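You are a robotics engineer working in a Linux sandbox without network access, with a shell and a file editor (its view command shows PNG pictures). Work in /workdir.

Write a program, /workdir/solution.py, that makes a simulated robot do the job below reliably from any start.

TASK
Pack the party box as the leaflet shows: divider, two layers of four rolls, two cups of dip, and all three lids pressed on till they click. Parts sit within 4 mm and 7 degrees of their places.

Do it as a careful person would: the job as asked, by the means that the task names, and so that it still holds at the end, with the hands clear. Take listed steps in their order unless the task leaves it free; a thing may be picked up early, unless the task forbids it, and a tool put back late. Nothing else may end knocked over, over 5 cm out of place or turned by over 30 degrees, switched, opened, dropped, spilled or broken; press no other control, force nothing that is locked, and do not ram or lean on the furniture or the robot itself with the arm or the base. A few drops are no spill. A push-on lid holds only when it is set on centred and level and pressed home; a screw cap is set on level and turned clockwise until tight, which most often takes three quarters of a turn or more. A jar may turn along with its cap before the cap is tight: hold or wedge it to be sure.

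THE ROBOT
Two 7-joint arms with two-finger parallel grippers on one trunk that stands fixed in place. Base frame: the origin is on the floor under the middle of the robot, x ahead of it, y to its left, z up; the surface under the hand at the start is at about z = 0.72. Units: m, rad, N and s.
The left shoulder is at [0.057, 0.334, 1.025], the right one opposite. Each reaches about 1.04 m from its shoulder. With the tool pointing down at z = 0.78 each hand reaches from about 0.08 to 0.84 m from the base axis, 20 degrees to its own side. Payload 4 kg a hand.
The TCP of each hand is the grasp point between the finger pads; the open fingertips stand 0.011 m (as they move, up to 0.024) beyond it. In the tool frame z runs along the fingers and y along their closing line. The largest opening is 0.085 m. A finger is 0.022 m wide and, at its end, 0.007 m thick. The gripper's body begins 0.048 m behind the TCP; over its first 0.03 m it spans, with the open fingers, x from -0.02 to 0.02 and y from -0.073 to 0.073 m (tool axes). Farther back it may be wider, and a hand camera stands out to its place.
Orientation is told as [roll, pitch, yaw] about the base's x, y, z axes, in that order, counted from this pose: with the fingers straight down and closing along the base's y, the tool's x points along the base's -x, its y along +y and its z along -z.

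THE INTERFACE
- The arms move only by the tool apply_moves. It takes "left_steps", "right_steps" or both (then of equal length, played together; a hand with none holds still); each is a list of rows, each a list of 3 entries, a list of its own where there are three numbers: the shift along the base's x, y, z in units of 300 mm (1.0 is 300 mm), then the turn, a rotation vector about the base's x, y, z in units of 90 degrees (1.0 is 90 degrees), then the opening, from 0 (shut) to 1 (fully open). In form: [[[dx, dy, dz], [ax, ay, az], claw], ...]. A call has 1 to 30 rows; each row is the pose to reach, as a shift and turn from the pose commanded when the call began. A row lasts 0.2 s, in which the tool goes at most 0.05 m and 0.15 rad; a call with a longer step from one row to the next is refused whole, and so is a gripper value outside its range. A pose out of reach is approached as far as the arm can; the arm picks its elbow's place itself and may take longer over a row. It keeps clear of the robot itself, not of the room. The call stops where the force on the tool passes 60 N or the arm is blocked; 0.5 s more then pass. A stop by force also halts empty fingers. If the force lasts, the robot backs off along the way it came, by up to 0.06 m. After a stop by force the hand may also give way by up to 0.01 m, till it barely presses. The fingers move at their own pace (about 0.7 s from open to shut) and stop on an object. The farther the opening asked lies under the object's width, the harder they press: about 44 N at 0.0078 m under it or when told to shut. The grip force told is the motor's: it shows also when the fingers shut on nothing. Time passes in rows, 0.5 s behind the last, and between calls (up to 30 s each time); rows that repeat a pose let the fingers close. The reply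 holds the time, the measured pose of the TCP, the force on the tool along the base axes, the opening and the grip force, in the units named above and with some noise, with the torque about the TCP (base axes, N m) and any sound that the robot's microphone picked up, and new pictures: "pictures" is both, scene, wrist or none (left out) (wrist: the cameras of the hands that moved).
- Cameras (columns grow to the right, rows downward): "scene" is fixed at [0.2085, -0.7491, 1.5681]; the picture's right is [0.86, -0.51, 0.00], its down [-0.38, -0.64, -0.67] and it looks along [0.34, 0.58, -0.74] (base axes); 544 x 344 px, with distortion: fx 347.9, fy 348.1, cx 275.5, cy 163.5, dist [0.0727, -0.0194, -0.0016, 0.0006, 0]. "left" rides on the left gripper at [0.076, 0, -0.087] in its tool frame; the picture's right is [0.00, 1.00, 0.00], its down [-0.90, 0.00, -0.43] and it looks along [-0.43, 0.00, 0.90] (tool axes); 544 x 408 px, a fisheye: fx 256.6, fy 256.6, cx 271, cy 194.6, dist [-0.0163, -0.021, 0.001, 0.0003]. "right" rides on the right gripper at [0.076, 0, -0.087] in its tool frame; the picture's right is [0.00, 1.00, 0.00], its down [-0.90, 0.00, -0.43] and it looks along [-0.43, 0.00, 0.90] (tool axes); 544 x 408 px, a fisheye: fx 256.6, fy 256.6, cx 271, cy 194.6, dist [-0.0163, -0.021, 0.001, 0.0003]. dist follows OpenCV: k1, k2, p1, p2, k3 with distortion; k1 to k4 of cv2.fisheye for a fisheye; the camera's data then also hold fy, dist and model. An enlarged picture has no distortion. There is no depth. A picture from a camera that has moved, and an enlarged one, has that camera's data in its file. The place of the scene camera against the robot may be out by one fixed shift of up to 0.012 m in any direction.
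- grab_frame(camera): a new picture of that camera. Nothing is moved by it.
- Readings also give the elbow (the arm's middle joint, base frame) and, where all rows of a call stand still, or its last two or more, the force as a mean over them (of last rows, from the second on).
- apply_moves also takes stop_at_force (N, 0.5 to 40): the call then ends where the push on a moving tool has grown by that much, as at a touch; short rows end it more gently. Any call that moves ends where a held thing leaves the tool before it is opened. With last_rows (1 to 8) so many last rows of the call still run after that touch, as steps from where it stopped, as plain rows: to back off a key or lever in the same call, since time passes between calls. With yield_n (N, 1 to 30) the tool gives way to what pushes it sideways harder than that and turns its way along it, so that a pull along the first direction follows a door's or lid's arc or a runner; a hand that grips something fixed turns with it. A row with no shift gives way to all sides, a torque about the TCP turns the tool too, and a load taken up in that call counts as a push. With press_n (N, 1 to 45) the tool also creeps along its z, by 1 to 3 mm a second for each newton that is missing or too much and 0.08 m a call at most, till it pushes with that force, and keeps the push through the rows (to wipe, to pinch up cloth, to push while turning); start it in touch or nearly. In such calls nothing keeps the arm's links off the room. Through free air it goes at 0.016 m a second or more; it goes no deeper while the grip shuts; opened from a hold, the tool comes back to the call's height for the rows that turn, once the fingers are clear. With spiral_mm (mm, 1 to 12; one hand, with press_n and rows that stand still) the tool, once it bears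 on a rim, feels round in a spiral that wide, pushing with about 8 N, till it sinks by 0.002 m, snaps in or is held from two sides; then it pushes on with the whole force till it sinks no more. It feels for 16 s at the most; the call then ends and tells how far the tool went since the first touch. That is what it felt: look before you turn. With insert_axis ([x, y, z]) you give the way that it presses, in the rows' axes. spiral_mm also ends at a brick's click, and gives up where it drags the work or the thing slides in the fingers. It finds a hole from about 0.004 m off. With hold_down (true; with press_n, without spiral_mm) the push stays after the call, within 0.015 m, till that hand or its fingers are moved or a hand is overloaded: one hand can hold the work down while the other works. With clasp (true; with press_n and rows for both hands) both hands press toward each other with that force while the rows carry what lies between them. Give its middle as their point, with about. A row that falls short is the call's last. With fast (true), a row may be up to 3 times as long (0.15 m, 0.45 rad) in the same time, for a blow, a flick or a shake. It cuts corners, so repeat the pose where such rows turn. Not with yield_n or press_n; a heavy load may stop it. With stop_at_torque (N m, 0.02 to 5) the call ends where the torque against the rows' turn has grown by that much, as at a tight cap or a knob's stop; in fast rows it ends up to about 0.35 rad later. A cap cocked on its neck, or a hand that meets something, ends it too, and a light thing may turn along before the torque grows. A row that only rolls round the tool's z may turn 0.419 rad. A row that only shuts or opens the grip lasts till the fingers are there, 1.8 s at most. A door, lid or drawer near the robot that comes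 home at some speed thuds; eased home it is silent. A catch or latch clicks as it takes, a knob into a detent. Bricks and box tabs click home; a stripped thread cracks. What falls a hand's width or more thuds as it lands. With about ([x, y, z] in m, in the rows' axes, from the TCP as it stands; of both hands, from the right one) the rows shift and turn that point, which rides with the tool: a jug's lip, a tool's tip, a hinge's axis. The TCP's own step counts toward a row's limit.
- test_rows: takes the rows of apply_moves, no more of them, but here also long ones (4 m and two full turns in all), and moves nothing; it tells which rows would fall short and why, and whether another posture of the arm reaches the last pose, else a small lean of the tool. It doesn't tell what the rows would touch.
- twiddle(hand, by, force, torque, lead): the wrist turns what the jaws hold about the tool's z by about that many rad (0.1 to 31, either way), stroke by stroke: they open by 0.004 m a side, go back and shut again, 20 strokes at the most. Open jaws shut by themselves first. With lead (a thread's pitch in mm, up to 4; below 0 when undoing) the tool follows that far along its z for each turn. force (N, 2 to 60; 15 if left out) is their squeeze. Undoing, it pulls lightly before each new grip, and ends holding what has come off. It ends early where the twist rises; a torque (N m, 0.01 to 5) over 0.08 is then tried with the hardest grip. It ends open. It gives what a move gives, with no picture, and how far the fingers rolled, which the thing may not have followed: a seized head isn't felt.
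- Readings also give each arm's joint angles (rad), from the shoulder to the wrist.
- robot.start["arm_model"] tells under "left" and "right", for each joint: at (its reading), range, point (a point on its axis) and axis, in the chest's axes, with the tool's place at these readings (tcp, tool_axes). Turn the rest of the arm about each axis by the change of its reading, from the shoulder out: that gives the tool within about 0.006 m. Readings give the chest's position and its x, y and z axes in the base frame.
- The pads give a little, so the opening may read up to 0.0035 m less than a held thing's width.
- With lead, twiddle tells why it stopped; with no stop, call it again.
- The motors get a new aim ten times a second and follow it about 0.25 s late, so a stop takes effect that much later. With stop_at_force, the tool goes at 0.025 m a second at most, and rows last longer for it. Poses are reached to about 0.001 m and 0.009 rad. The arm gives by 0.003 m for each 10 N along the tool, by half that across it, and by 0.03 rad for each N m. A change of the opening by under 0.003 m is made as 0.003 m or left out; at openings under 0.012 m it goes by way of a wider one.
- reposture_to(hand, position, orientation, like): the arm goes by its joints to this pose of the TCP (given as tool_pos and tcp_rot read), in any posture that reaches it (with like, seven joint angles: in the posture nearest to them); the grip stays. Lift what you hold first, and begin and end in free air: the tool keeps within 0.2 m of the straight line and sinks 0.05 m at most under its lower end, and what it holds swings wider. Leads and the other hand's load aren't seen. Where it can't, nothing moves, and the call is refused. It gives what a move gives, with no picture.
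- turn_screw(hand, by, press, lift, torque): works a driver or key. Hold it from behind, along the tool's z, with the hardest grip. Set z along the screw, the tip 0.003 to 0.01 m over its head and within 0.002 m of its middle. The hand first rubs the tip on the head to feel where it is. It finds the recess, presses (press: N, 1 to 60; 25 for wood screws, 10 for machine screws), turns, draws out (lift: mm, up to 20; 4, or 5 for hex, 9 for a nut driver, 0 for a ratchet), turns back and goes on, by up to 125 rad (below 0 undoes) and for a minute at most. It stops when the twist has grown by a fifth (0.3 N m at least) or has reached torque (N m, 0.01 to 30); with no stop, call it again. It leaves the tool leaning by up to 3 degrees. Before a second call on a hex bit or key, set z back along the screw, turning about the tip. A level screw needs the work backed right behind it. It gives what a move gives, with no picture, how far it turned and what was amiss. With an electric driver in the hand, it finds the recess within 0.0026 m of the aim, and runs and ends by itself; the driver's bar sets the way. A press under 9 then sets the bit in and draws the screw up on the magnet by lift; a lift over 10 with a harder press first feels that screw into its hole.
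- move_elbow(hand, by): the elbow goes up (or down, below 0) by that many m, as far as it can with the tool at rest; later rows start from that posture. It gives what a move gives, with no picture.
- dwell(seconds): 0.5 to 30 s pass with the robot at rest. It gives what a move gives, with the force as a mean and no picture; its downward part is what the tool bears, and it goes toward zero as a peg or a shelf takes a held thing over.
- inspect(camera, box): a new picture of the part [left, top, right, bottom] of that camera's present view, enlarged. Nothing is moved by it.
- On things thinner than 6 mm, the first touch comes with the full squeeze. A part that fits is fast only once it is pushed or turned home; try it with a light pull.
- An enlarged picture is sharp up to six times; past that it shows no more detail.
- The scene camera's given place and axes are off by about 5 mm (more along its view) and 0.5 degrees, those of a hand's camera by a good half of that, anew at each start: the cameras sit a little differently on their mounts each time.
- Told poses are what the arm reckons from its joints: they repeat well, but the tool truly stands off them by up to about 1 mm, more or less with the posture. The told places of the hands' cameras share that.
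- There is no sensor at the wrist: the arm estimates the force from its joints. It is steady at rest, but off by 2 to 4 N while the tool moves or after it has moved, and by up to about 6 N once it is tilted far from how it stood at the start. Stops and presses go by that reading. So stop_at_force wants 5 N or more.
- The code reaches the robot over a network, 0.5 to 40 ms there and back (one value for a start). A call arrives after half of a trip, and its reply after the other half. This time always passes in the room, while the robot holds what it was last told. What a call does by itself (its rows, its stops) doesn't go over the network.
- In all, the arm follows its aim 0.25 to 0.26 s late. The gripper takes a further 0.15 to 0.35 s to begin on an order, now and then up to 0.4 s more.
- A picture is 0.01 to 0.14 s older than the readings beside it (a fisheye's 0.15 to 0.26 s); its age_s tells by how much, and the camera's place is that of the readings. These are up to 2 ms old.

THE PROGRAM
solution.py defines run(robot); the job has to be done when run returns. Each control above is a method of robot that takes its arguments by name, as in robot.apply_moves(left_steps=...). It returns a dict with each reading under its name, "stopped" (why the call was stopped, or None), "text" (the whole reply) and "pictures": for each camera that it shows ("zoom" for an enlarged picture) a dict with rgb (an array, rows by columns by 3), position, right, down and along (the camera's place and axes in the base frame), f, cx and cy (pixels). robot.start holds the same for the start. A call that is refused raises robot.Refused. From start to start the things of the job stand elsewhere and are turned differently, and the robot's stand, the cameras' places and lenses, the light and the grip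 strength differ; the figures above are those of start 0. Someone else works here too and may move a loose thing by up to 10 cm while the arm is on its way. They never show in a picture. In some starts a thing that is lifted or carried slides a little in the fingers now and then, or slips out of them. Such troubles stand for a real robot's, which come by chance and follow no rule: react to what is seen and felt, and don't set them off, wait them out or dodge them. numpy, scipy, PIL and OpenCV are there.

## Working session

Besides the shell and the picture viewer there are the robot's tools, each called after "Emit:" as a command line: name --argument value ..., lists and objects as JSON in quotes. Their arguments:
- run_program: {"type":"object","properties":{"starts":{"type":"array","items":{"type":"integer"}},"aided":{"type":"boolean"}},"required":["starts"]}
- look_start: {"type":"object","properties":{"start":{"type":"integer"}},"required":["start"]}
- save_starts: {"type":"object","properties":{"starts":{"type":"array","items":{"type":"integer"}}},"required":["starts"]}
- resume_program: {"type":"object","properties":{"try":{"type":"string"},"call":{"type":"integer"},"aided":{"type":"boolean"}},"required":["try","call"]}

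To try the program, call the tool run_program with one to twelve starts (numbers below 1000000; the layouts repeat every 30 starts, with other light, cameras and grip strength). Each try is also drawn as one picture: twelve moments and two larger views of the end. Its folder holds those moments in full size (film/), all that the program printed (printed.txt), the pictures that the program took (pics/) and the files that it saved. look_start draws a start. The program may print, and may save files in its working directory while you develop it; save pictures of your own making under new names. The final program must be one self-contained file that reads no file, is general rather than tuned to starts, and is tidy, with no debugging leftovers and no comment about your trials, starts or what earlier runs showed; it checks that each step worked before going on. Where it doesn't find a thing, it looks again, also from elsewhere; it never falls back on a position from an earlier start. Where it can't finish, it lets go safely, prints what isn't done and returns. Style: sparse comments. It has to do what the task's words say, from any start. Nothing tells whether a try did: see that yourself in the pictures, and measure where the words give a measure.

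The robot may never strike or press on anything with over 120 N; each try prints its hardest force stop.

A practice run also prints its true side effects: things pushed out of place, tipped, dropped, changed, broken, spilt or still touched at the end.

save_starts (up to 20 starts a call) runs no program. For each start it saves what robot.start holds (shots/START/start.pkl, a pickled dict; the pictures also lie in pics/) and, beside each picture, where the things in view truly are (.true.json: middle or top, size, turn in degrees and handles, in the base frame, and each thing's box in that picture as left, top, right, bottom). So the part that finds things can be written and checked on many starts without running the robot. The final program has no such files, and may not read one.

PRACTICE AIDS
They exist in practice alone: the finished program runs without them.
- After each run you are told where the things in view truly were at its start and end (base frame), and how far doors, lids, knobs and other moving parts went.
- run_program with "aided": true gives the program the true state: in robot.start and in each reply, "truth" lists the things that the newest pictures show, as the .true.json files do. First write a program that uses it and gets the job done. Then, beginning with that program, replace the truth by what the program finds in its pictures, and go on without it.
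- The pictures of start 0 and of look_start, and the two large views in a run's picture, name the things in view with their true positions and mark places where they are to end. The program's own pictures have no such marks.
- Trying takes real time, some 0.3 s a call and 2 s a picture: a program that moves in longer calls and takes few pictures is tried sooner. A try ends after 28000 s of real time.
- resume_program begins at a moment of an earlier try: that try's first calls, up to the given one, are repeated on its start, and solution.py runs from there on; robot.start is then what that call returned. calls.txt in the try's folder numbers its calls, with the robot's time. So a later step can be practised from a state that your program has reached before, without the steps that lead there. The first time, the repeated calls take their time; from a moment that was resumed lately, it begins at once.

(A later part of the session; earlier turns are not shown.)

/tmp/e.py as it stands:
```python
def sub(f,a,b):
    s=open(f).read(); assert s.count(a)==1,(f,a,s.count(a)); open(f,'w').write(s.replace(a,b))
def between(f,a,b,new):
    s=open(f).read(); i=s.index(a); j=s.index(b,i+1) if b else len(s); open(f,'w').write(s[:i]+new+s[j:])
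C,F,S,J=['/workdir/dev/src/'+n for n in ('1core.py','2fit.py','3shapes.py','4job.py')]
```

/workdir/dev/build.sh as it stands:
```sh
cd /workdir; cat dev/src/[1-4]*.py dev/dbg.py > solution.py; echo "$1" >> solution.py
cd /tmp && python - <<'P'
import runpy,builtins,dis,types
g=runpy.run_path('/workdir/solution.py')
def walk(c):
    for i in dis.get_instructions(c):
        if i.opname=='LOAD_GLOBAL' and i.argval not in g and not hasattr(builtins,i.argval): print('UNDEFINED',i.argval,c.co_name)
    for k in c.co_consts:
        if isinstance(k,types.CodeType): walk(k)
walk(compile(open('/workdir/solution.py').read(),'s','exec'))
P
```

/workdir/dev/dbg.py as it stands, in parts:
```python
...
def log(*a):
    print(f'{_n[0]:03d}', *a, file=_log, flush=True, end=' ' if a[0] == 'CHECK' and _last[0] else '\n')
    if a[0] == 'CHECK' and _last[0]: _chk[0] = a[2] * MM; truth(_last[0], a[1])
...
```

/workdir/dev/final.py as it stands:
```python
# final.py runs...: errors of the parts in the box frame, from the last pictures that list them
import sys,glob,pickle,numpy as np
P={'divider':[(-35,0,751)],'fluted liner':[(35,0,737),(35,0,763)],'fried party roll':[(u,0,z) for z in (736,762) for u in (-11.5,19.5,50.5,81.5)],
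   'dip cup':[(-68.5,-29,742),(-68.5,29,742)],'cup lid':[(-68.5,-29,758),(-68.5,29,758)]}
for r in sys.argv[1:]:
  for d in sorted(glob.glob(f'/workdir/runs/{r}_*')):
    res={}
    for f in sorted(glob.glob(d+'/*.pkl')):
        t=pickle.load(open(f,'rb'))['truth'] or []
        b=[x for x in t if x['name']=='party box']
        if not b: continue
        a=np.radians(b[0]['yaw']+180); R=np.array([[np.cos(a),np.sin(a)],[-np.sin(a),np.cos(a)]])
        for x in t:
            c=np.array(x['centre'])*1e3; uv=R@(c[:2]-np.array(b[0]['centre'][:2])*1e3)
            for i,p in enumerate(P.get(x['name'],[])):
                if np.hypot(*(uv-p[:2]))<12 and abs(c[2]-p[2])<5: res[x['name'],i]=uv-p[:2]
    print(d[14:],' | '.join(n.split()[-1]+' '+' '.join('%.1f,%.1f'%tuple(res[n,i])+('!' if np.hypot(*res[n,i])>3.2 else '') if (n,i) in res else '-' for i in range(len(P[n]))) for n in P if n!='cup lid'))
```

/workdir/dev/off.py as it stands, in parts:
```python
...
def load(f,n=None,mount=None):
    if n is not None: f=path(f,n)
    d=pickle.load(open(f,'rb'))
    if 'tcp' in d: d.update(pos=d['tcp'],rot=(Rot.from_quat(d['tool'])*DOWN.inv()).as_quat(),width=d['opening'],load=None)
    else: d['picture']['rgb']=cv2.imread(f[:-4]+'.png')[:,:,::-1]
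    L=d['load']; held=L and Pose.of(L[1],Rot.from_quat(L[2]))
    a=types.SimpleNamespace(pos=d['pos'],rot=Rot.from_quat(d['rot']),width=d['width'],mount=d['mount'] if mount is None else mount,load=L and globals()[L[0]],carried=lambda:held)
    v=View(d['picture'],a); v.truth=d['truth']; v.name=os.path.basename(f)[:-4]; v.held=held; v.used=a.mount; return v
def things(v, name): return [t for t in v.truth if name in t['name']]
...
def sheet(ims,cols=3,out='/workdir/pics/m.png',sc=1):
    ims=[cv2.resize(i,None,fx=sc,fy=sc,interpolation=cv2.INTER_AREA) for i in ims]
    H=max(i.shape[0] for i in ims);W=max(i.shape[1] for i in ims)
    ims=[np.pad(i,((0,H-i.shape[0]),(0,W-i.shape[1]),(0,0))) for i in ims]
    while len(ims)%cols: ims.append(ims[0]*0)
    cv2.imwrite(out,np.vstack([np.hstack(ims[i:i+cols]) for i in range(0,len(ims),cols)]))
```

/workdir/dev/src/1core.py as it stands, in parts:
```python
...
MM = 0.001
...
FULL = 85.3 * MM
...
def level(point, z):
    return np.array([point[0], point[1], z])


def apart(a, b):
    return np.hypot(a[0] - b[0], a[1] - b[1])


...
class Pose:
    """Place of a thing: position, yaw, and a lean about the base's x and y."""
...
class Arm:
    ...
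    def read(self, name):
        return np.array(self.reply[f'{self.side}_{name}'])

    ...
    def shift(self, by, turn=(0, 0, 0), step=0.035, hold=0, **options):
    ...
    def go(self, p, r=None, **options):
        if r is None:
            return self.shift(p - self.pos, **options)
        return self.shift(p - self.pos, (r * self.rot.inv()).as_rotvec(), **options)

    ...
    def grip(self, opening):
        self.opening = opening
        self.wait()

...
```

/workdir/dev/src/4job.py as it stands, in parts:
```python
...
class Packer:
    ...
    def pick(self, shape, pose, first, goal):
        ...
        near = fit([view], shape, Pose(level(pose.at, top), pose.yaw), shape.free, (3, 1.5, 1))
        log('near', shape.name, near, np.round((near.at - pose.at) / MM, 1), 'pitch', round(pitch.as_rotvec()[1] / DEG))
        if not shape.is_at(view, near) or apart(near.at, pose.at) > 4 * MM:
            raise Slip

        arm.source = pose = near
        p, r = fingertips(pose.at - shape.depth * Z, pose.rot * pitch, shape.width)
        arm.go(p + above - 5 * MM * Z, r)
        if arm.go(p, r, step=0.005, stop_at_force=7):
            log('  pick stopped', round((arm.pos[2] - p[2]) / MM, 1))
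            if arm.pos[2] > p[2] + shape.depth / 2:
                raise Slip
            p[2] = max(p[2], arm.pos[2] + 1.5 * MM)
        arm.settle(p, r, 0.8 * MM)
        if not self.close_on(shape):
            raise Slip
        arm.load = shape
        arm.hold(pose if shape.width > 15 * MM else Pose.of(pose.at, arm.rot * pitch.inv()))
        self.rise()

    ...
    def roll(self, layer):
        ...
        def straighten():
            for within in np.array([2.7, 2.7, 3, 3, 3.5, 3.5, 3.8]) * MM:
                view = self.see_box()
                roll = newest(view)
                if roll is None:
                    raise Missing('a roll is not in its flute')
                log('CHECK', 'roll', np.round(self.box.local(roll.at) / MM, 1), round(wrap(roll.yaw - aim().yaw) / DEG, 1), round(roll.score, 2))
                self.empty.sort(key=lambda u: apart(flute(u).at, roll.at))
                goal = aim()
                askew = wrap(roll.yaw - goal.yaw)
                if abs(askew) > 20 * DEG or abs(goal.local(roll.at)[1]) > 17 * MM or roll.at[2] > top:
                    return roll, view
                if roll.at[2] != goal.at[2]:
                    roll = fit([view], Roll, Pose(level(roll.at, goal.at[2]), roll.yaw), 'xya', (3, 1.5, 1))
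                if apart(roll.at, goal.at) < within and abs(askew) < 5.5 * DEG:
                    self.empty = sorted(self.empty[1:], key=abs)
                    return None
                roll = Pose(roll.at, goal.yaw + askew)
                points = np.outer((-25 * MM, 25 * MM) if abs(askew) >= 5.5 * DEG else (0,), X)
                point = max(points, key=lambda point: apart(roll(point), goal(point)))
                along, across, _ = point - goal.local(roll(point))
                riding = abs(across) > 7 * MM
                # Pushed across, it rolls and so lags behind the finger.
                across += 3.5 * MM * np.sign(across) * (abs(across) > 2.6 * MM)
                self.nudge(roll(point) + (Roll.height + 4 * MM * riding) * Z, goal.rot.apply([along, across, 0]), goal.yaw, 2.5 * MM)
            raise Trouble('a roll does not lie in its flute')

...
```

```bash
cd /workdir; cp -r dev/src dev/old/src_ctx9a; python - <<'P'
exec(open('/tmp/e.py').read())
sub(J,"""        if arm.go(p, r, step=0.005, stop_at_force=7):
            log('  pick stopped', round((arm.pos[2] - p[2]) / MM, 1))
            if arm.pos[2] > p[2] + shape.depth / 2:
                raise Slip
            p[2] = max(p[2], arm.pos[2] + 1.5 * MM)
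""","""        if arm.go(p, r, step=0.005, stop_at_force=7):
            log('  pick stopped', round((arm.pos[2] - p[2]) / MM, 1))
            if arm.pos[2] > p[2] + 0.7 * shape.depth:
                raise Slip
            # A finger may stand on a tray's edge, and pass it with the jaws narrower.
            arm.shift(3 * MM * Z)
            arm.grip(shape.openings[1] * MM)
            if arm.go(p, r, step=0.002, stop_at_force=7):
                log('  pick stopped again', round((arm.pos[2] - p[2]) / MM, 1))
                p[2] = max(p[2], arm.pos[2] + MM)
""")
sub(J,"""            for within in np.array([2.7, 2.7, 3, 3, 3.5, 3.5, 3.8]) * MM:
""","""            depth, before = 2.8 * MM, None
            for within in np.array([2.7, 2.7, 2.7, 3, 3, 3.5, 3.8]) * MM:
""")
sub(J,"""                roll = Pose(roll.at, goal.yaw + askew)
""","""                if before and apart(roll.at, before.at) < 1.2 * MM:
                    depth = min(depth + 0.7 * MM, 4.2 * MM)
                before = roll = Pose(roll.at, goal.yaw + askew)
""")
sub(J,"goal.rot.apply([along, across, 0]), goal.yaw, 2.5 * MM)","goal.rot.apply([along, across, 0]), goal.yaw, depth)")
P
cat > /tmp/exp.py <<'P'
_pick, _done = Packer.pick, {}
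def _drop(arm, tell):
    keep = arm.opening
    for o in (max(keep, arm.width) + 10 * MM, keep):
        arm.reply = arm.robot.apply_moves(**{arm.side + '_steps': [[[0, 0, 0], [0, 0, 0], min(o / FULL, 1)]]})
    log('HOOK drop', arm.load.name, np.round(arm.pos / MM), arm.reply.get('heard'))
    if tell: raise Slip
def pick(self, shape, pose, first, goal):
    n = _done[shape] = _done.get(shape, 0) + 1
    arm, rise = self.arm, self.rise
    def hooked():
        if shape is Roll and n in (2, 4):
            rise()
            f = {2: 0.35, 4: 0.55}[n] + np.random.uniform(-0.07, 0.07)
            arm.go(level(arm.pos + f * (goal.at - arm.pos), arm.pos[2]))
            _drop(arm, True)
        elif shape in (Cup, CupLid, BoxLid) and n in (1, 3):
            arm.shift(0.03 * Z); _drop(arm, n == 1)
        rise()
    self.rise = hooked
    try: _pick(self, shape, pose, first, goal)
    finally: del self.rise
Packer.pick = pick
P
bash dev/build.sh "$(cat /tmp/exp.py)"
```

```text
(no output)
```

Emit:
run_program --starts '[18,20,21]' --aided true

```text
start 18: the program ran to its end; ended at 827 s after 623 calls; force stops 0; side effects: none; picture: runs/052_start18/film.png
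truly, at the start (base frame, m): party box middle [0.485, -0.18, 0.751], turned -90.0 degrees; divider middle [0.395, -0.576, 0.751], turned -93.0 degrees; fluted liner middle [0.568, -0.392, 0.737], turned -93.0 degrees; fried party roll middle [0.567, 0.225, 0.734], turned 0.0 degrees; fried party roll middle [0.567, 0.17, 0.734], turned 0.0 degrees; fried party roll middle [0.567, 0.115, 0.734], turned 0.0 degrees; fried party roll middle [0.567, 0.06, 0.734], turned 0.0 degrees; fluted liner middle [0.56, -0.542, 0.737], turned -93.0 degrees; fried party roll middle [0.46, 0.225, 0.734], turned 0.0 degrees; fried party roll middle [0.46, 0.17, 0.734], turned 0.0 degrees; fried party roll middle [0.46, 0.115, 0.734], turned 0.0 degrees; fried party roll middle [0.46, 0.06, 0.734], turned 0.0 degrees; dip cup middle [0.368, 0.219, 0.742], turned -90.0 degrees; dip cup middle [0.368, 0.146, 0.742], turned -90.0 degrees; cup lid middle [0.368, 0.073, 0.728], turned -90.0 degrees; cup lid middle [0.368, 0.0, 0.728], turned -90.0 degrees
truly, at the end (base frame, m): party box middle [0.485, -0.181, 0.751], turned -90.0 degrees; divider middle [0.485, -0.216, 0.751], turned -90.0 degrees; fluted liner middle [0.485, -0.146, 0.737], turned -90.0 degrees; fried party roll middle [0.484, -0.101, 0.762], turned -1.0 degrees; fried party roll middle [0.485, -0.128, 0.762], turned 0.0 degrees; fried party roll middle [0.539, -0.009, 0.734], turned 1.0 degrees; fluted liner middle [0.486, -0.146, 0.763], turned -90.0 degrees; fried party roll middle [0.486, -0.163, 0.762], turned -1.0 degrees; dip cup middle [0.362, 0.235, 0.742], turned -89.0 degrees; dip cup middle [0.364, 0.162, 0.742], turned -89.0 degrees; cup lid middle [0.365, 0.09, 0.728], turned -89.0 degrees; cup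 lid middle [0.366, 0.017, 0.728], turned -89.0 degrees; party box lid middle [0.403, -0.426, 0.737], turned -93.0 degrees
Stopped: the roll could not be put in its place. Not done: roll 4 of layer 2, cup 1, cup 2, cup lid 1, cup lid 2, box lid

start 20: the program ran to its end; ended at 415 s after 390 calls; force stops 0; side effects: none; picture: runs/052_start20/film.png
truly, at the start (base frame, m): party box middle [0.535, -0.23, 0.751], turned -90.0 degrees; divider middle [0.444, -0.623, 0.751], turned -94.0 degrees; fluted liner middle [0.619, -0.442, 0.737], turned -94.0 degrees; fried party roll middle [0.617, 0.175, 0.734], turned 0.0 degrees; fried party roll middle [0.617, 0.12, 0.734], turned 0.0 degrees; fried party roll middle [0.617, 0.065, 0.734], turned 0.0 degrees; fried party roll middle [0.617, 0.01, 0.734], turned 0.0 degrees; fluted liner middle [0.61, -0.591, 0.737], turned -94.0 degrees; fried party roll middle [0.51, 0.175, 0.734], turned 0.0 degrees; fried party roll middle [0.51, 0.12, 0.734], turned 0.0 degrees; fried party roll middle [0.51, 0.065, 0.734], turned 0.0 degrees; fried party roll middle [0.51, 0.01, 0.734], turned 0.0 degrees; dip cup middle [0.418, 0.169, 0.742], turned -90.0 degrees; dip cup middle [0.418, 0.096, 0.742], turned -90.0 degrees; cup lid middle [0.418, 0.023, 0.728], turned -90.0 degrees; cup lid middle [0.418, -0.05, 0.728], turned -90.0 degrees
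truly, at the end (base frame, m): party box middle [0.538, -0.232, 0.751], turned -90.0 degrees; divider middle [0.446, -0.623, 0.751], turned -94.0 degrees; fluted liner middle [0.619, -0.442, 0.737], turned -94.0 degrees; fried party roll middle [0.617, 0.175, 0.734], turned 0.0 degrees; fried party roll middle [0.617, 0.12, 0.734], turned 0.0 degrees; fried party roll middle [0.617, 0.065, 0.734], turned 0.0 degrees; fried party roll middle [0.617, 0.01, 0.734], turned 0.0 degrees; fluted liner middle [0.61, -0.591, 0.737], turned -94.0 degrees; fried party roll middle [0.51, 0.175, 0.734], turned 0.0 degrees; fried party roll middle [0.51, 0.12, 0.734], turned 0.0 degrees; fried party roll middle [0.51, 0.065, 0.734], turned 0.0 degrees; fried party roll middle [0.51, 0.01, 0.734], turned 0.0 degrees; dip cup middle [0.418, 0.169, 0.742], turned -90.0 degrees; dip cup middle [0.418, 0.096, 0.742], turned -90.0 degrees; cup lid middle [0.418, 0.023, 0.728], turned -90.0 degrees; cup lid middle [0.418, -0.05, 0.728], turned -90.0 degrees
Stopped: the divider does not go in. Not done: divider, liner 1, roll 1 of layer 1, roll 2 of layer 1, roll 3 of layer 1, roll 4 of layer 1, liner 2, roll 1 of layer 2, roll 2 of layer 2, roll 3 of layer 2, roll 4 of layer 2, cup 1, cup 2, cup lid 1, cup lid 2, box lid

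start 21: the program ran to its end; ended at 1200 s after 966 calls; force stops 0; side effects: none; picture: runs/052_start21/film.png
truly, at the start (base frame, m): party box middle [0.457, -0.192, 0.751], turned -90.0 degrees; divider middle [0.405, -0.587, 0.751], turned -90.0 degrees; fluted liner middle [0.568, -0.395, 0.737], turned -90.0 degrees; fried party roll middle [0.56, 0.231, 0.734], turned 0.0 degrees; fried party roll middle [0.56, 0.176, 0.734], turned 0.0 degrees; fried party roll middle [0.56, 0.121, 0.734], turned 0.0 degrees; fried party roll middle [0.559, 0.066, 0.734], turned 0.0 degrees; fluted liner middle [0.568, -0.545, 0.737], turned -90.0 degrees; fried party roll middle [0.453, 0.232, 0.734], turned 0.0 degrees; fried party roll middle [0.453, 0.177, 0.734], turned 0.0 degrees; fried party roll middle [0.453, 0.122, 0.734], turned 0.0 degrees; fried party roll middle [0.452, 0.067, 0.734], turned 0.0 degrees; dip cup middle [0.361, 0.227, 0.742], turned -90.0 degrees; dip cup middle [0.361, 0.154, 0.742], turned -90.0 degrees; cup lid middle [0.36, 0.081, 0.728], turned -90.0 degrees; cup lid middle [0.36, 0.008, 0.728], turned -90.0 degrees
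truly, at the end (base frame, m): party box middle [0.46, -0.192, 0.751], turned -90.0 degrees; divider middle [0.46, -0.227, 0.751], turned -90.0 degrees; fluted liner middle [0.46, -0.158, 0.763], turned -90.0 degrees; fried party roll middle [0.461, -0.112, 0.762], turned -1.0 degrees; fried party roll middle [0.459, -0.141, 0.762], turned 0.0 degrees; fried party roll middle [0.461, -0.204, 0.762], turned 1.0 degrees; fluted liner middle [0.459, -0.157, 0.737], turned -90.0 degrees; fried party roll middle [0.461, -0.173, 0.762], turned 1.0 degrees; dip cup middle [0.489, -0.259, 0.742], turned -139.0 degrees; dip cup middle [0.431, -0.26, 0.742], turned -108.0 degrees; cup lid middle [0.431, -0.26, 0.758], turned -45.0 degrees; cup lid middle [0.489, -0.259, 0.758], turned -33.0 degrees; party box lid middle [0.46, -0.192, 0.789], turned -90.0 degrees
The box is packed and all three lids clicked.
```

```bash
cd /workdir; cut -c1-200 runs/052_start20/log.txt | tail -70
```

```text
000 == finding the box 0.0
001 sighted box 1 [[534.8 -233.2 771.7 a89.9 s0.99]]
007 mount right [ -2.3   0.9 -10.5] [-0.32 -0.16 -0.18] [534.0 -229.6 782.0 a90.0 s0.99] [1. 1. 1. 1. 1. 1.]
007 ribs [[90, 90, 90, 90, 90, 90], [-12, -2, -6, -4, -1, -7]]
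008   elbow left 11 [-12.  -7.   5.]
009   elbow left 13 [-18. -13.   8.]
013 mount left [ 2.1 -2.8  0.2] [-0.28 -0.13  0.2 ] [535.5 -229.7 782.0 a90.0 s1.00] [1.   1.   1.   1.   0.97 1.  ]
013 ribs [[90, 90, 90, 90, 88, 90], [-1, 2, -6, -3, -5, -3]]
013 == divider 41.3
013 sighted divider 0 []
015 sighted divider 1 [[443.4 -622.3 778.0 a176.3 s1.00]]
017   top -0.6
017 near divider [442.9 -621.9 778.0 a176.3 s1.00] [-0.5 -0.   0. ] pitch 0
017 grip 0.0027 33.7
019 lowered -2.0 [-0.5 -1.6  0.5] False
021 STOP stopped in row 10 (right hand): the force on the tool changed by as much as was asked; the commanded pose now 
021   try 0.0 0.0 767.7 STOP
023 STOP stopped in row 10 (right hand): the force on the tool changed by as much as was asked; the commanded pose now 
023   try 0.0 0.0 767.6 STOP
025 STOP stopped in row 10 (right hand): the force on the tool changed by as much as was asked; the commanded pose now 
025   try 0.0 0.5 767.7 STOP
027 STOP stopped in row 10 (right hand): the force on the tool changed by as much as was asked; the commanded pose now 
027   try 0.0 -0.5 767.8 STOP
029 STOP stopped in row 10 (right hand): the force on the tool changed by as much as was asked; the commanded pose now 
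029   try 0.4 0.4 767.9 STOP
031 STOP stopped in row 11 (right hand): the force on the tool changed by as much as was asked; the commanded pose now 
031   try -0.4 -0.4 767.5 STOP
033 lowered -1.4 [ 0.3 -0.6 -0.7] False
034   box [-0.37 -1.1 ] -0.48 1.0
035 STOP stopped in row 10 (right hand): the force on the tool changed by as much as was asked; the commanded pose now 
035   try 0.0 0.0 767.1 STOP
037 STOP stopped in row 10 (right hand): the force on the tool changed by as much as was asked; the commanded pose now 
037   try 0.0 0.0 767.4 STOP
039 STOP stopped in row 11 (right hand): the force on the tool changed by as much as was asked; the commanded pose now 
039   try 0.0 0.5 766.9 STOP
041 STOP stopped in row 10 (right hand): the force on the tool changed by as much as was asked; the commanded pose now 
041   try 0.0 -0.5 767.6 STOP
043 STOP stopped in row 11 (right hand): the force on the tool changed by as much as was asked; the commanded pose now 
043   try 0.4 0.4 766.9 STOP
045 STOP stopped in row 11 (right hand): the force on the tool changed by as much as was asked; the commanded pose now 
045   try -0.4 -0.4 767.1 STOP
047 lowered -2.2 [-0.4 -0.1  0.6] False
049 STOP stopped in row 11 (right hand): the force on the tool changed by as much as was asked; the commanded pose now 
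049   try 0.0 0.0 767.1 STOP
051 STOP stopped in row 11 (right hand): the force on the tool changed by as much as was asked; the commanded pose now 
051   try 0.0 0.0 767.1 STOP
053 STOP stopped in row 9 (right hand): the force on the tool changed by as much as was asked; the commanded pose now l
053   try 0.0 0.5 768.4 STOP
055 STOP stopped in row 11 (right hand): the force on the tool changed by as much as was asked; the commanded pose now 
055   try 0.0 -0.5 767.2 STOP
057 STOP stopped in row 9 (right hand): the force on the tool changed by as much as was asked; the commanded pose now l
057   try 0.4 0.4 768.4 STOP
059 STOP stopped in row 11 (right hand): the force on the tool changed by as much as was asked; the commanded pose now 
059   try -0.4 -0.4 767.0 STOP
061 lowered -1.5 [ 0.7 -0.3  0.6] False
063 STOP stopped in row 10 (right hand): the force on the tool changed by as much as was asked; the commanded pose now 
063   try 0.0 0.0 767.3 STOP
065 STOP stopped in row 11 (right hand): the force on the tool changed by as much as was asked; the commanded pose now 
065   try 0.0 0.0 767.3 STOP
067 STOP stopped in row 11 (right hand): the force on the tool changed by as much as was asked; the commanded pose now 
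067   try 0.0 0.5 767.0 STOP
069 STOP stopped in row 11 (right hand): the force on the tool changed by as much as was asked; the commanded pose now 
069   try 0.0 -0.5 767.0 STOP
071 STOP stopped in row 9 (right hand): the force on the tool changed by as much as was asked; the commanded pose now l
071   try 0.4 0.4 768.3 STOP
073 STOP stopped in row 11 (right hand): the force on the tool changed by as much as was asked; the commanded pose now 
073   try -0.4 -0.4 767.1 STOP
073 STOP stopped in row 6 (right hand): the force on the tool changed by as much as was asked; the commanded pose now l
073 lowered 10.0 [-0.9  0.2  0.5] True
```

```bash
cd /workdir; cut -c1-200 runs/052_start18/log.txt | tail -42; echo; grep -n "HOOK\|MISSING\|SLIP\|not in hand" runs/052_start21/log.txt | cut -c1-120; python dev/final.py 052
```

```text
082 sighted roll 1 [[539.8 -23.7 734.0 a-0.1 s1.00]]
083   elbow left 11 [17. 24.  7.]
084   top 1.7
084 near roll [539.3 -24.0 734.0 a180.0 s1.00] [-0.5 -0.1  0. ] pitch 0
084 grip 0.0208 4.0
085 not in hand [485.6 -194.2 797.0 a-180.0 l-0.3,-7.9 s0.24]
085 SLIP roll [ 0.4852 -0.1932  0.8124] True
086 MISSING roll
088 sighted roll 1 [[539.9 -19.3 734.0 a-0.2 s1.00]]
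090   top 0.8
090 near roll [539.7 -19.6 734.0 a180.1 s1.00] [ 0.2 -0.   0. ] pitch 0
090 grip 0.0208 1.9
091 not in hand [485.0 -192.5 796.8 a-179.9 l0.1,-0.1 s0.00]
091 SLIP roll [ 0.4847 -0.1949  0.8129] True
092 CHECK roll [72.2 -5.9 -0.2] 0.1 0.91 true (80 1 -20 a-1 t0) (83 0 -46 a0 t72)
093   top 28.9
093 near roll [492.6 -103.0 762.9 a179.9 s0.50] [  2.    5.9 -18.9] pitch 0
093 SLIP roll [ 0.4902 -0.1082  0.8314] False
094 MISSING roll
096 sighted roll 1 [[539.7 -16.4 734.0 a0.0 s1.00]]
097   elbow left 16 [22. 31. 11.]
098   top 1.0
098 near roll [539.1 -16.9 734.0 a180.4 s1.00] [ 0.  -0.2  0. ] pitch 0
098 grip 0.0208 3.0
099 not in hand [498.0 -192.5 792.4 a180.2 l0.2,-7.9 s0.30]
099 SLIP roll [ 0.4852 -0.1937  0.8123] True
100 MISSING roll
102 sighted roll 1 [[538.6 -14.1 734.0 a0.1 s1.00]]
103   elbow left 11 [16. 23.  7.]
104   top 0.9
104 near roll [538.3 -14.5 734.0 a180.3 s1.00] [-0.2 -0.2  0. ] pitch 0
104 grip 0.0205 3.3
105 not in hand [488.6 -195.5 797.4 a-176.0 l0.2,-0.2 s0.34]
105 SLIP roll [ 0.486  -0.1945  0.8139] True
106 MISSING roll
108 sighted roll 1 [[539.4 -9.8 734.0 a0.2 s1.00]]
110   top 1.2
110 near roll [538.7 -10.3 734.0 a180.3 s1.00] [-0.3 -0.   0. ] pitch 0
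110 grip 0.0205 3.5
111 not in hand [483.1 -196.3 797.8 a180.5 l-0.2,-8.0 s0.31]
111 SLIP roll [ 0.4852 -0.1952  0.8148] True
112 CHECK roll [72.6 -5.7 -1.4] -0.2 0.87 true (80 1 -20 a-1 t0) (83 0 -46 a0 t72)

41:035 HOOK drop roll [517. -18. 832.] None
42:035 SLIP roll [ 0.5169 -0.0177  0.832 ] True
46:038 not in hand [458.6 -140.6 796.1 a-180.0 l-0.2,0.2 s0.00]
47:038 SLIP roll [ 0.459  -0.1457  0.8115] True
48:039 MISSING roll
54:043 HOOK drop roll [487. -79. 832.] None
55:043 SLIP roll [ 0.4868 -0.0786  0.8315] True
60:047 not in hand [457.7 -140.8 796.8 a180.0 l-0.2,0.2 s0.00]
61:047 SLIP roll [ 0.4589 -0.1452  0.8129] True
67:049 SLIP roll [ 0.4678 -0.1722  0.7591] False
68:050 MISSING roll
74:055 not in hand [463.8 -206.9 797.0 a179.7 l0.0,8.4 s0.31]
75:055 SLIP roll [ 0.4588 -0.2079  0.8127] True
76:056 MISSING roll
130:090 not in hand [454.5 -204.0 798.0 a185.6 l0.4,-8.0 s0.41]
131:090 SLIP roll [ 0.4564 -0.2037  0.8132] True
135:092 SLIP roll [ 0.4555 -0.1195  0.8321] False
136:093 MISSING roll
149:101 SLIP cup [0.3594 0.1616 0.8062] False
180:128 HOOK drop cup [436. 125. 799.] None
181:129 not in hand [411.3 -191.9 870.4 a-179.7 l-0.3,7.8 s0.24]
182:129 SLIP cup [ 0.4117 -0.1916  0.8847] True
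183:130 MISSING cup
198:141 HOOK drop cup lid [359.  16. 775.] None
199:141 SLIP cup lid [0.3589 0.016  0.7746] True
215:158 HOOK drop cup lid [358.  89. 775.] None
216:159 not in hand [414.2 -188.8 870.1 a180.0 l4.8,-15.5 s0.32]
217:159 SLIP cup lid [ 0.4125 -0.191   0.885 ] True
219:161 MISSING cup lid
236:178 HOOK drop box lid [ 405. -436.  790.] None
237:178 SLIP box lid [ 0.405  -0.4363  0.7896] True
052_start18 divider 0.0,-0.0 | liner 0.0,0.0 0.0,-1.0 | roll -2.5,-0.0 -0.5,-2.0 -2.5,0.0 1.5,0.0 - -1.5,-1.0 2.5,0.0 -1.5,1.0 | cup - -
052_start20 divider - | liner - - | roll - - - - - - - - | cup - -
052_start21 divider 0.0,-0.0 | liner 0.0,1.0 -1.0,0.0 | roll -1.5,-0.0 0.5,0.0 -0.5,-1.0 1.5,1.0 -0.5,-1.0 -0.5,-1.0 0.5,1.0 -1.5,-1.0 | cup 1.5,-0.0 0.5,-0.0
```

```bash
cd /workdir; cat dev/off.py; grep -h "mount" runs/04[0-9]_*/log.txt runs/05*/log.txt | cut -c5-75 | awk '{print}' | sort -u | tail -60; ls runs/052_start20/*.png | head -30 | xargs -n1 basename | xargs
```

```text
import pickle,glob,types,os,sys,time
src=''.join(open(f).read() for f in sorted(glob.glob('/workdir/dev/src/[1-4]*.py')))
exec(compile(src,'src','exec'),globals())
np.set_printoptions(suppress=True, linewidth=200)
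Pose.__repr__ = lambda p: f'[{p.at[0]*1e3:.2f} {p.at[1]*1e3:.2f} {p.at[2]*1e3:.2f} a{p.yaw/DEG:.2f}' + (f' l{p.lean[0]/DEG:.1f},{p.lean[1]/DEG:.1f}' if p.tilt else '') + f' s{p.score:.2f}]'
def log(*a): pass
def path(run,n): return glob.glob(f'/workdir/runs/{run:03d}_*/{n:03d}[lr]*.pkl')[0]
def load(f,n=None,mount=None):
    if n is not None: f=path(f,n)
    d=pickle.load(open(f,'rb'))
    if 'tcp' in d: d.update(pos=d['tcp'],rot=(Rot.from_quat(d['tool'])*DOWN.inv()).as_quat(),width=d['opening'],load=None)
    else: d['picture']['rgb']=cv2.imread(f[:-4]+'.png')[:,:,::-1]
    L=d['load']; held=L and Pose.of(L[1],Rot.from_quat(L[2]))
    a=types.SimpleNamespace(pos=d['pos'],rot=Rot.from_quat(d['rot']),width=d['width'],mount=d['mount'] if mount is None else mount,load=L and globals()[L[0]],carried=lambda:held)
    v=View(d['picture'],a); v.truth=d['truth']; v.name=os.path.basename(f)[:-4]; v.held=held; v.used=a.mount; return v
def things(v, name): return [t for t in v.truth if name in t['name']]
def draw(v,shape,pose,sc=1,im=None):
    if im is None: im=cv2.resize(v.picture['rgb'][:,:,::-1],None,fx=sc,fy=sc,interpolation=cv2.INTER_CUBIC)
    e=shape.outline(pose.local(v.eye)); p=pose(e[:,:3]); ok=v.sees(p)
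    for (a,b),k in zip((v.project(p)+0.5)*sc-0.5,ok):
        if abs(a)+abs(b)<1e4: cv2.circle(im,(int(a*8),int(b*8)),7,(0,255,0) if k else (255,0,255),-1,cv2.LINE_AA,3)
    return im
def sheet(ims,cols=3,out='/workdir/pics/m.png',sc=1):
    ims=[cv2.resize(i,None,fx=sc,fy=sc,interpolation=cv2.INTER_AREA) for i in ims]
    H=max(i.shape[0] for i in ims);W=max(i.shape[1] for i in ims)
    ims=[np.pad(i,((0,H-i.shape[0]),(0,W-i.shape[1]),(0,0))) for i in ims]
    while len(ims)%cols: ims.append(ims[0]*0)
    cv2.imwrite(out,np.vstack([np.hstack(ims[i:i+cols]) for i in range(0,len(ims),cols)]))
mount left [ 0.6  2.1 -1.9] [-0.13  0.04  0.42] [516.7 -82.3 782.0 a94.
mount left [ 0.6  2.4 -2. ] [-0.04  0.02  0.52] [516.8 -82.3 782.0 a94.
mount left [ 0.8 -2.2 -3.7] [ 0.27 -0.03 -0.12] [533.6 -280.5 782.0 a90
mount left [ 1.5 -2.2 -0.1] [-0.3  -0.33 -0.07] [477.2 -184.3 782.0 a86
mount left [ 1.6  2.6 -4.8] [ 0.31 -0.24 -0.06] [558.7 -240.8 782.0 a83
mount left [ 1.8 -0.7  6.4] [0.43 0.13 0.09] [384.0 -130.9 782.0 a90.0 
mount left [ 2.  -1.3  6.3] [0.27 0.11 0.08] [384.0 -130.7 782.0 a90.0 
mount left [ 2.1 -2.8  0.2] [-0.28 -0.13  0.2 ] [535.5 -229.7 782.0 a90
mount left [ 2.2 -1.   1.9] [0.36 0.43 0.25] [484.6 -180.4 782.0 a90.0 
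mount left [ 2.3 -0.6  2. ] [0.47 0.46 0.19] [484.6 -180.5 782.0 a90.0 
mount left [ 2.6  0.  -0.9] [-0.05 -0.09 -0.17] [521.4 -187.1 782.0 a93
mount left [ 2.9 -1.3 -0.8] [ 0.16 -0.69 -0.12] [582.8 -241.8 782.0 a86
mount left [-0.2 -1.  -1.8] [-0.4  -0.08 -0.18] [425.8 -231.5 782.0 a95
mount left [-0.2 -1.1 -1.8] [-0.43 -0.07 -0.19] [425.7 -231.6 782.0 a95
mount left [-0.6  0.2  3.3] [ 0.05 -0.11  0.23] [456.5 -190.4 782.0 a89
mount left [-0.7  1.7 -0.7] [-0.06  0.02 -0.16] [463.2 -116.9 782.0 a87
mount left [-0.7  2.3 -0.4] [-0.24  0.   -0.09] [420.0 -179.8 782.0 a87
mount left [-1.  -0.1  3.8] [-0.11 -0.02 -0.29] [382.0 -192.3 782.0 a86
mount left [-1.1  0.6  3.8] [ 0.25 -0.   -0.18] [420.8 -185.4 782.0 a94
mount left [-1.1  2.6 -0.5] [ 0.12  0.05 -0.1 ] [520.2 -136.0 782.0 a87
mount left [-1.6  3.4  3.8] [-0.18 -0.06  0.01] [386.0 -128.7 782.0 a90
mount left [-1.8  1.4 -0.5] [ 0.02  0.07 -0.55] [484.5 -232.3 782.0 a89
mount left [-1.9 -1.5  1.2] [-0.02 -0.24  0.35] [382.8 -194.0 782.0 a85
mount left [-2.1 -1.8  1. ] [-0.08 -0.23  0.37] [382.8 -193.9 782.0 a85
mount left [-2.3  1.7  3.1] [-0.25 -0.33 -0.23] [464.4 -249.8 782.0 a90
mount left [-3.3 -0.   5.3] [-0.24 -0.1  -0.11] [518.0 -88.2 782.0 a98.
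mount left [-8.3 21.3  7.5] [-0.32 -0.67  0.85] [462.4 -117.9 782.0 a92
mount left [0.8 0.6 5.7] [ 0.63 -0.33  0.31] [435.0 -130.1 782.0 a90.0 
mount left [1.6 1.1 5.6] [-0.45  0.09 -0.12] [385.0 -180.8 782.0 a89.9 
mount left [1.7 1.1 5.7] [-0.47  0.08 -0.1 ] [384.8 -181.0 782.0 a89.9 
mount right [ -2.3   0.9 -10.5] [-0.32 -0.16 -0.18] [534.0 -229.6 782.0
mount right [ 0.5  2.6 -0.2] [-0.05  0.08 -0.18] [484.1 -179.8 782.0 a8
mount right [ 0.7 -1.3 -3.5] [-0.02 -0.02  0.29] [559.4 -242.1 782.0 a8
mount right [ 0.8  0.2 -6.6] [-0.44 -0.16  0.06] [425.5 -233.1 782.0 a9
mount right [ 0.9  0.6 -6.6] [-0.37 -0.2   0.09] [425.4 -233.1 782.0 a9
mount right [ 1.   0.8 -2.2] [ 0.12 -0.24 -0.08] [535.0 -279.8 782.0 a9
mount right [ 1.   2.8 -0.1] [ 0.04 -0.01 -0.29] [484.2 -179.7 782.0 a9
mount right [ 1.3  0.  -2.9] [-0.03  0.12 -0.05] [435.1 -129.8 782.0 a9
mount right [ 1.6 -0.4  0.8] [-0.11 -0.24  0.19] [516.3 -81.8 782.0 a94
mount right [ 1.7  1.2 -2.1] [ 0.   -0.03 -0.22] [382.7 -193.2 782.0 a8
mount right [ 1.8  1.2 -2.2] [ 0.03 -0.05 -0.19] [382.8 -193.1 782.0 a8
mount right [ 1.9  0.3 -5.1] [0.38 0.01 0.12] [382.5 -192.7 782.0 a85.9
mount right [ 3.2 -0.1 -0.7] [-0.03 -0.03 -0.07] [477.1 -185.4 782.0 a8
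mount right [ 3.4  0.5 -0.7] [ 0.22  0.01 -0.13] [483.5 -233.3 782.0 a8
mount right [-0.8  0.2  1. ] [-0.06 -0.02  0.19] [522.2 -187.6 782.0 a9
mount right [-0.8 -0.3  2.4] [0.09 0.08 0.08] [469.7 -143.1 782.0 a92.9
mount right [-0.9  0.5 -2.5] [-0.22  0.07 -0.28] [385.2 -179.9 782.0 a8
mount right [-0.9  0.5 -2.5] [-0.22  0.08 -0.28] [385.2 -179.9 782.0 a8
mount right [-1.   0.1 -2.5] [ 0.06  0.18 -0.32] [384.2 -130.1 782.0 a8
mount right [-1.   0.3 -2.5] [ 0.15  0.19 -0.31] [384.3 -130.2 782.0 a8
mount right [-1.   2.6  3.1] [-0.3  -0.16 -0.35] [456.8 -190.9 782.0 a8
mount right [-1.1  2.1 -6.1] [-0.07 -0.13  0.12] [583.6 -241.5 782.0 a8
mount right [-1.8  0.4  3.7] [-0.04  0.22  0.23] [384.4 -130.2 782.0 a9
mount right [-1.8  2.7  6. ] [-0.08  0.01  0.16] [519.7 -135.2 782.0 a8
mount right [-4.5 -1.7  1.7] [-0.11 -0.09 -0.14] [420.9 -180.7 782.0 a8
mount right [0.5 3.1 2.5] [-0.12 -0.1  -0.18] [420.4 -184.4 782.0 a94.9
mount right [1.7 0.3 1. ] [ 0.08 -0.26  0.13] [516.2 -81.7 782.0 a94.4 
mount right [2.4 2.  1.4] [ 0.14 -0.49 -0.2 ] [466.8 -249.0 782.0 a90.5
mount right [2.6 0.6 3.6] [ 0.08 -0.47 -0.22] [519.5 -88.8 782.0 a99.0 
001r_survey.png 002r_calibrate.png 003r_calibrate.png 004r_calibrate.png 005r_calibrate.png 006r_calibrate.png 007r_calibrate.png 008l_calibrate.png 009l_calibrate.png 010l_calibrate.png 011l_calibrate.png 012l_calibrate.png 013l_calibrate.png 014r_survey.png 015r_survey.png 016r_examine.png 017r_pick.png 018r_examine.png 019r_approach.png 020r_enter.png 021rz_regard.png 022r_enter.png 023rz_regard.png 024r_enter.png 025rz_regard.png 026r_enter.png 027rz_regard.png 028r_enter.png 029rz_regard.png 030r_enter.png
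```

```bash
cd /workdir; sed -n 36,80p runs/052_start21/log.txt | cut -c1-190; sed -n 124,150p runs/052_start21/log.txt | cut -c1-190
```

```text
033 CHECK roll [ 20.4   0.3 -46. ] -2.5 0.98 true (20 -1 -46 a-3 t36)
033 == roll 2 of layer 1 206.4
035   top 1.1
035 near roll [558.1 67.1 734.0 a179.6 s1.00] [-0.2  0.2  0. ] pitch 0
035 grip 0.0198 1.0
035 HOOK drop roll [517. -18. 832.] None
035 SLIP roll [ 0.5169 -0.0177  0.832 ] True
037   top 0.9
037 near roll [515.1 -16.6 734.0 a178.6 s1.00] [-0.4  0.   0. ] pitch 0
037 grip 0.0208 3.2
038 not in hand [458.6 -140.6 796.1 a-180.0 l-0.2,0.2 s0.00]
038 SLIP roll [ 0.459  -0.1457  0.8115] True
039 MISSING roll
041 sighted roll 7 [[559.0 178.4 734.0 a-0.3 s1.00], [558.5 123.4 734.0 a-0.0 s1.00], [559.3 233.5 734.0 a-0.3 s1.00], [452.0 234.5 734.0 a-0.3 s1.00], [451.5 179.4 734.0 a-0.2 s1.00], [451.
042   elbow right 19 [-32.  35.  15.]
043   top 1.1
043 near roll [515.8 -16.9 734.0 a179.2 s1.00] [-0.1  0.   0. ] pitch 0
043 grip 0.0208 3.1
043 HOOK drop roll [487. -79. 832.] None
043 SLIP roll [ 0.4868 -0.0786  0.8315] True
044 search roll 0.19 [486.1 -73.7 734.0 a179.3 s0.00] [[515.0 -16.4 734.0 a-0.5 s1.00]]
046   top 1.1
046 near roll [514.7 -16.4 734.0 a179.5 s1.00] [-0.3  0.1  0. ] pitch 0
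046 grip 0.0208 3.5
047 not in hand [457.7 -140.8 796.8 a180.0 l-0.2,0.2 s0.00]
047 SLIP roll [ 0.4589 -0.1452  0.8129] True
048 CHECK roll [ 16.9 -10.4 -14.3] -2.9 0.93 true (20 -1 -46 a-3 t36)
049   top 2.1
049 near roll [467.7 -171.8 734.0 a177.0 s0.83] [ -0.5   3.1 -33.7] pitch 0
049 STOP stopped in row 6 (right hand): the force on the tool changed by as much as was asked; the commanded pose now l
049   pick stopped 9.6
049 SLIP roll [ 0.4678 -0.1722  0.7591] False
050 MISSING roll
052 sighted roll 7 [[558.2 179.0 734.0 a-0.5 s1.00], [451.7 235.8 734.0 a-0.3 s1.00], [557.8 123.9 734.0 a-0.3 s1.00], [558.8 234.2 734.0 a-0.4 s1.00], [451.1 180.4 734.0 a-0.3 s1.00], [450.
052   elbow right 19 [-47.  14.  16.]
054   top 1.3
054 near roll [514.4 -15.7 734.0 a179.5 s1.00] [-0.4  0.1  0. ] pitch 0
054 grip 0.0208 3.9
055 not in hand [463.8 -206.9 797.0 a179.7 l0.0,8.4 s0.31]
055 SLIP roll [ 0.4588 -0.2079  0.8127] True
056 MISSING roll
057   elbow right 10 [-23.  15.   7.]
058   top 1.0
058 near roll [450.5 125.4 734.0 a179.4 s1.00] [-0.2  0.2  0. ] pitch 0
058 grip 0.0195 0.9
087 sighted roll 1 [[515.6 -15.1 734.0 a-0.4 s1.00]]
088   elbow left 15 [21. 28.  9.]
089   top 1.3
089 near roll [514.5 -15.4 734.0 a179.5 s1.00] [-0.5 -0.2  0. ] pitch 0
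089 grip 0.0208 3.5
090   box [-1.05  0.82] -0.08 1.0
090 not in hand [454.5 -204.0 798.0 a185.6 l0.4,-8.0 s0.41]
090 SLIP roll [ 0.4564 -0.2037  0.8132] True
091 CHECK roll [71.4  1.3  0.8] 0.2 0.81 true (79 -1 -20 a-1 t0) (83 0 -46 a0 t72)
092   top 44.1
092 near roll [456.3 -117.1 778.1 a180.5 s0.30] [-0.   2.5 -4.7] pitch 0
092 SLIP roll [ 0.4555 -0.1195  0.8321] False
093 MISSING roll
095 sighted roll 1 [[516.1 10.0 734.0 a-0.2 s1.00]]
096   elbow left 11 [14. 20.  6.]
097   top 1.1
097 near roll [514.8 9.7 734.0 a179.6 s1.00] [-0.4  0.1  0. ] pitch 0
097 grip 0.0195 0.9
098   lay [-11.2  -0.4   5.2]
099 CHECK roll [-11.8  -1.  -20. ] 0.7 1.0 true (-12 -2 -20 a1 t108) (-13 -0 -46 a0 t36)
099 == cup 1 765.4
099 sighted cup 2 [[359.8 162.2 760.0 a0.0 s1.00], [359.9 234.6 760.0 a0.0 s0.88]]
100   elbow right 40 [-79.  30.  35.]
101   top 0.6
101 near cup [355.7 163.3 760.0 a225.0 s0.08] [-2.9  2.1  0. ] pitch 0
101 SLIP cup [0.3594 0.1616 0.8062] False
101   elbow right 14 [-33.  18.   9.]
```

```bash
cd /workdir; cat > /tmp/a.py <<'P'
exec(open('/workdir/dev/off.py').read())
g=lambda r,n: glob.glob(f'/workdir/runs/{r}/{n:03d}[lr]*.pkl')[0]
ims=[]
v=load(g('052_start21',37)); ims.append(cv2.resize(v.picture['rgb'][:,:,::-1],None,fx=1.3,fy=1.3))
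for n in (20,21,25):
    v=load(g('052_start20',n))
    b=things(v,'party box'); d=things(v,'divider')
    print(n,v.name,v.held,[ (t['name'],t['centre'],t['yaw'],t['tilt']) for t in b+d], v.hand)
    ims.append(cv2.resize(v.picture['rgb'][:,:,::-1],(707,530)))
sheet(ims,2)
P
python /tmp/a.py
```

```text
20 020r_enter [534.02 -264.19 829.21 a-179.94 l-0.2,-0.1 s0.00] [('party box', [0.536, -0.23, 0.751], -90.0, 0), ('divider', [0.536, -0.264, 0.802], -91.0, 0)] [534.60 -263.60 834.20 a178.99 l-0.2,-0.1 s0.00]
21 021rz_regard [534.02 -264.19 829.21 a-179.94 l-0.2,-0.1 s0.00] [('party box', [0.536, -0.23, 0.751], -90.0, 0), ('divider', [0.536, -0.264, 0.802], -91.0, 0)] [534.60 -263.60 834.20 a178.99 l-0.2,-0.1 s0.00]
25 025rz_regard [534.35 -264.86 829.01 a-179.82 l-0.2,-0.3 s0.00] [('party box', [0.536, -0.23, 0.751], -90.0, 0), ('divider', [0.536, -0.265, 0.802], -91.0, 0)] [534.80 -264.40 834.00 a179.28 l-0.2,-0.3 s0.00]
```

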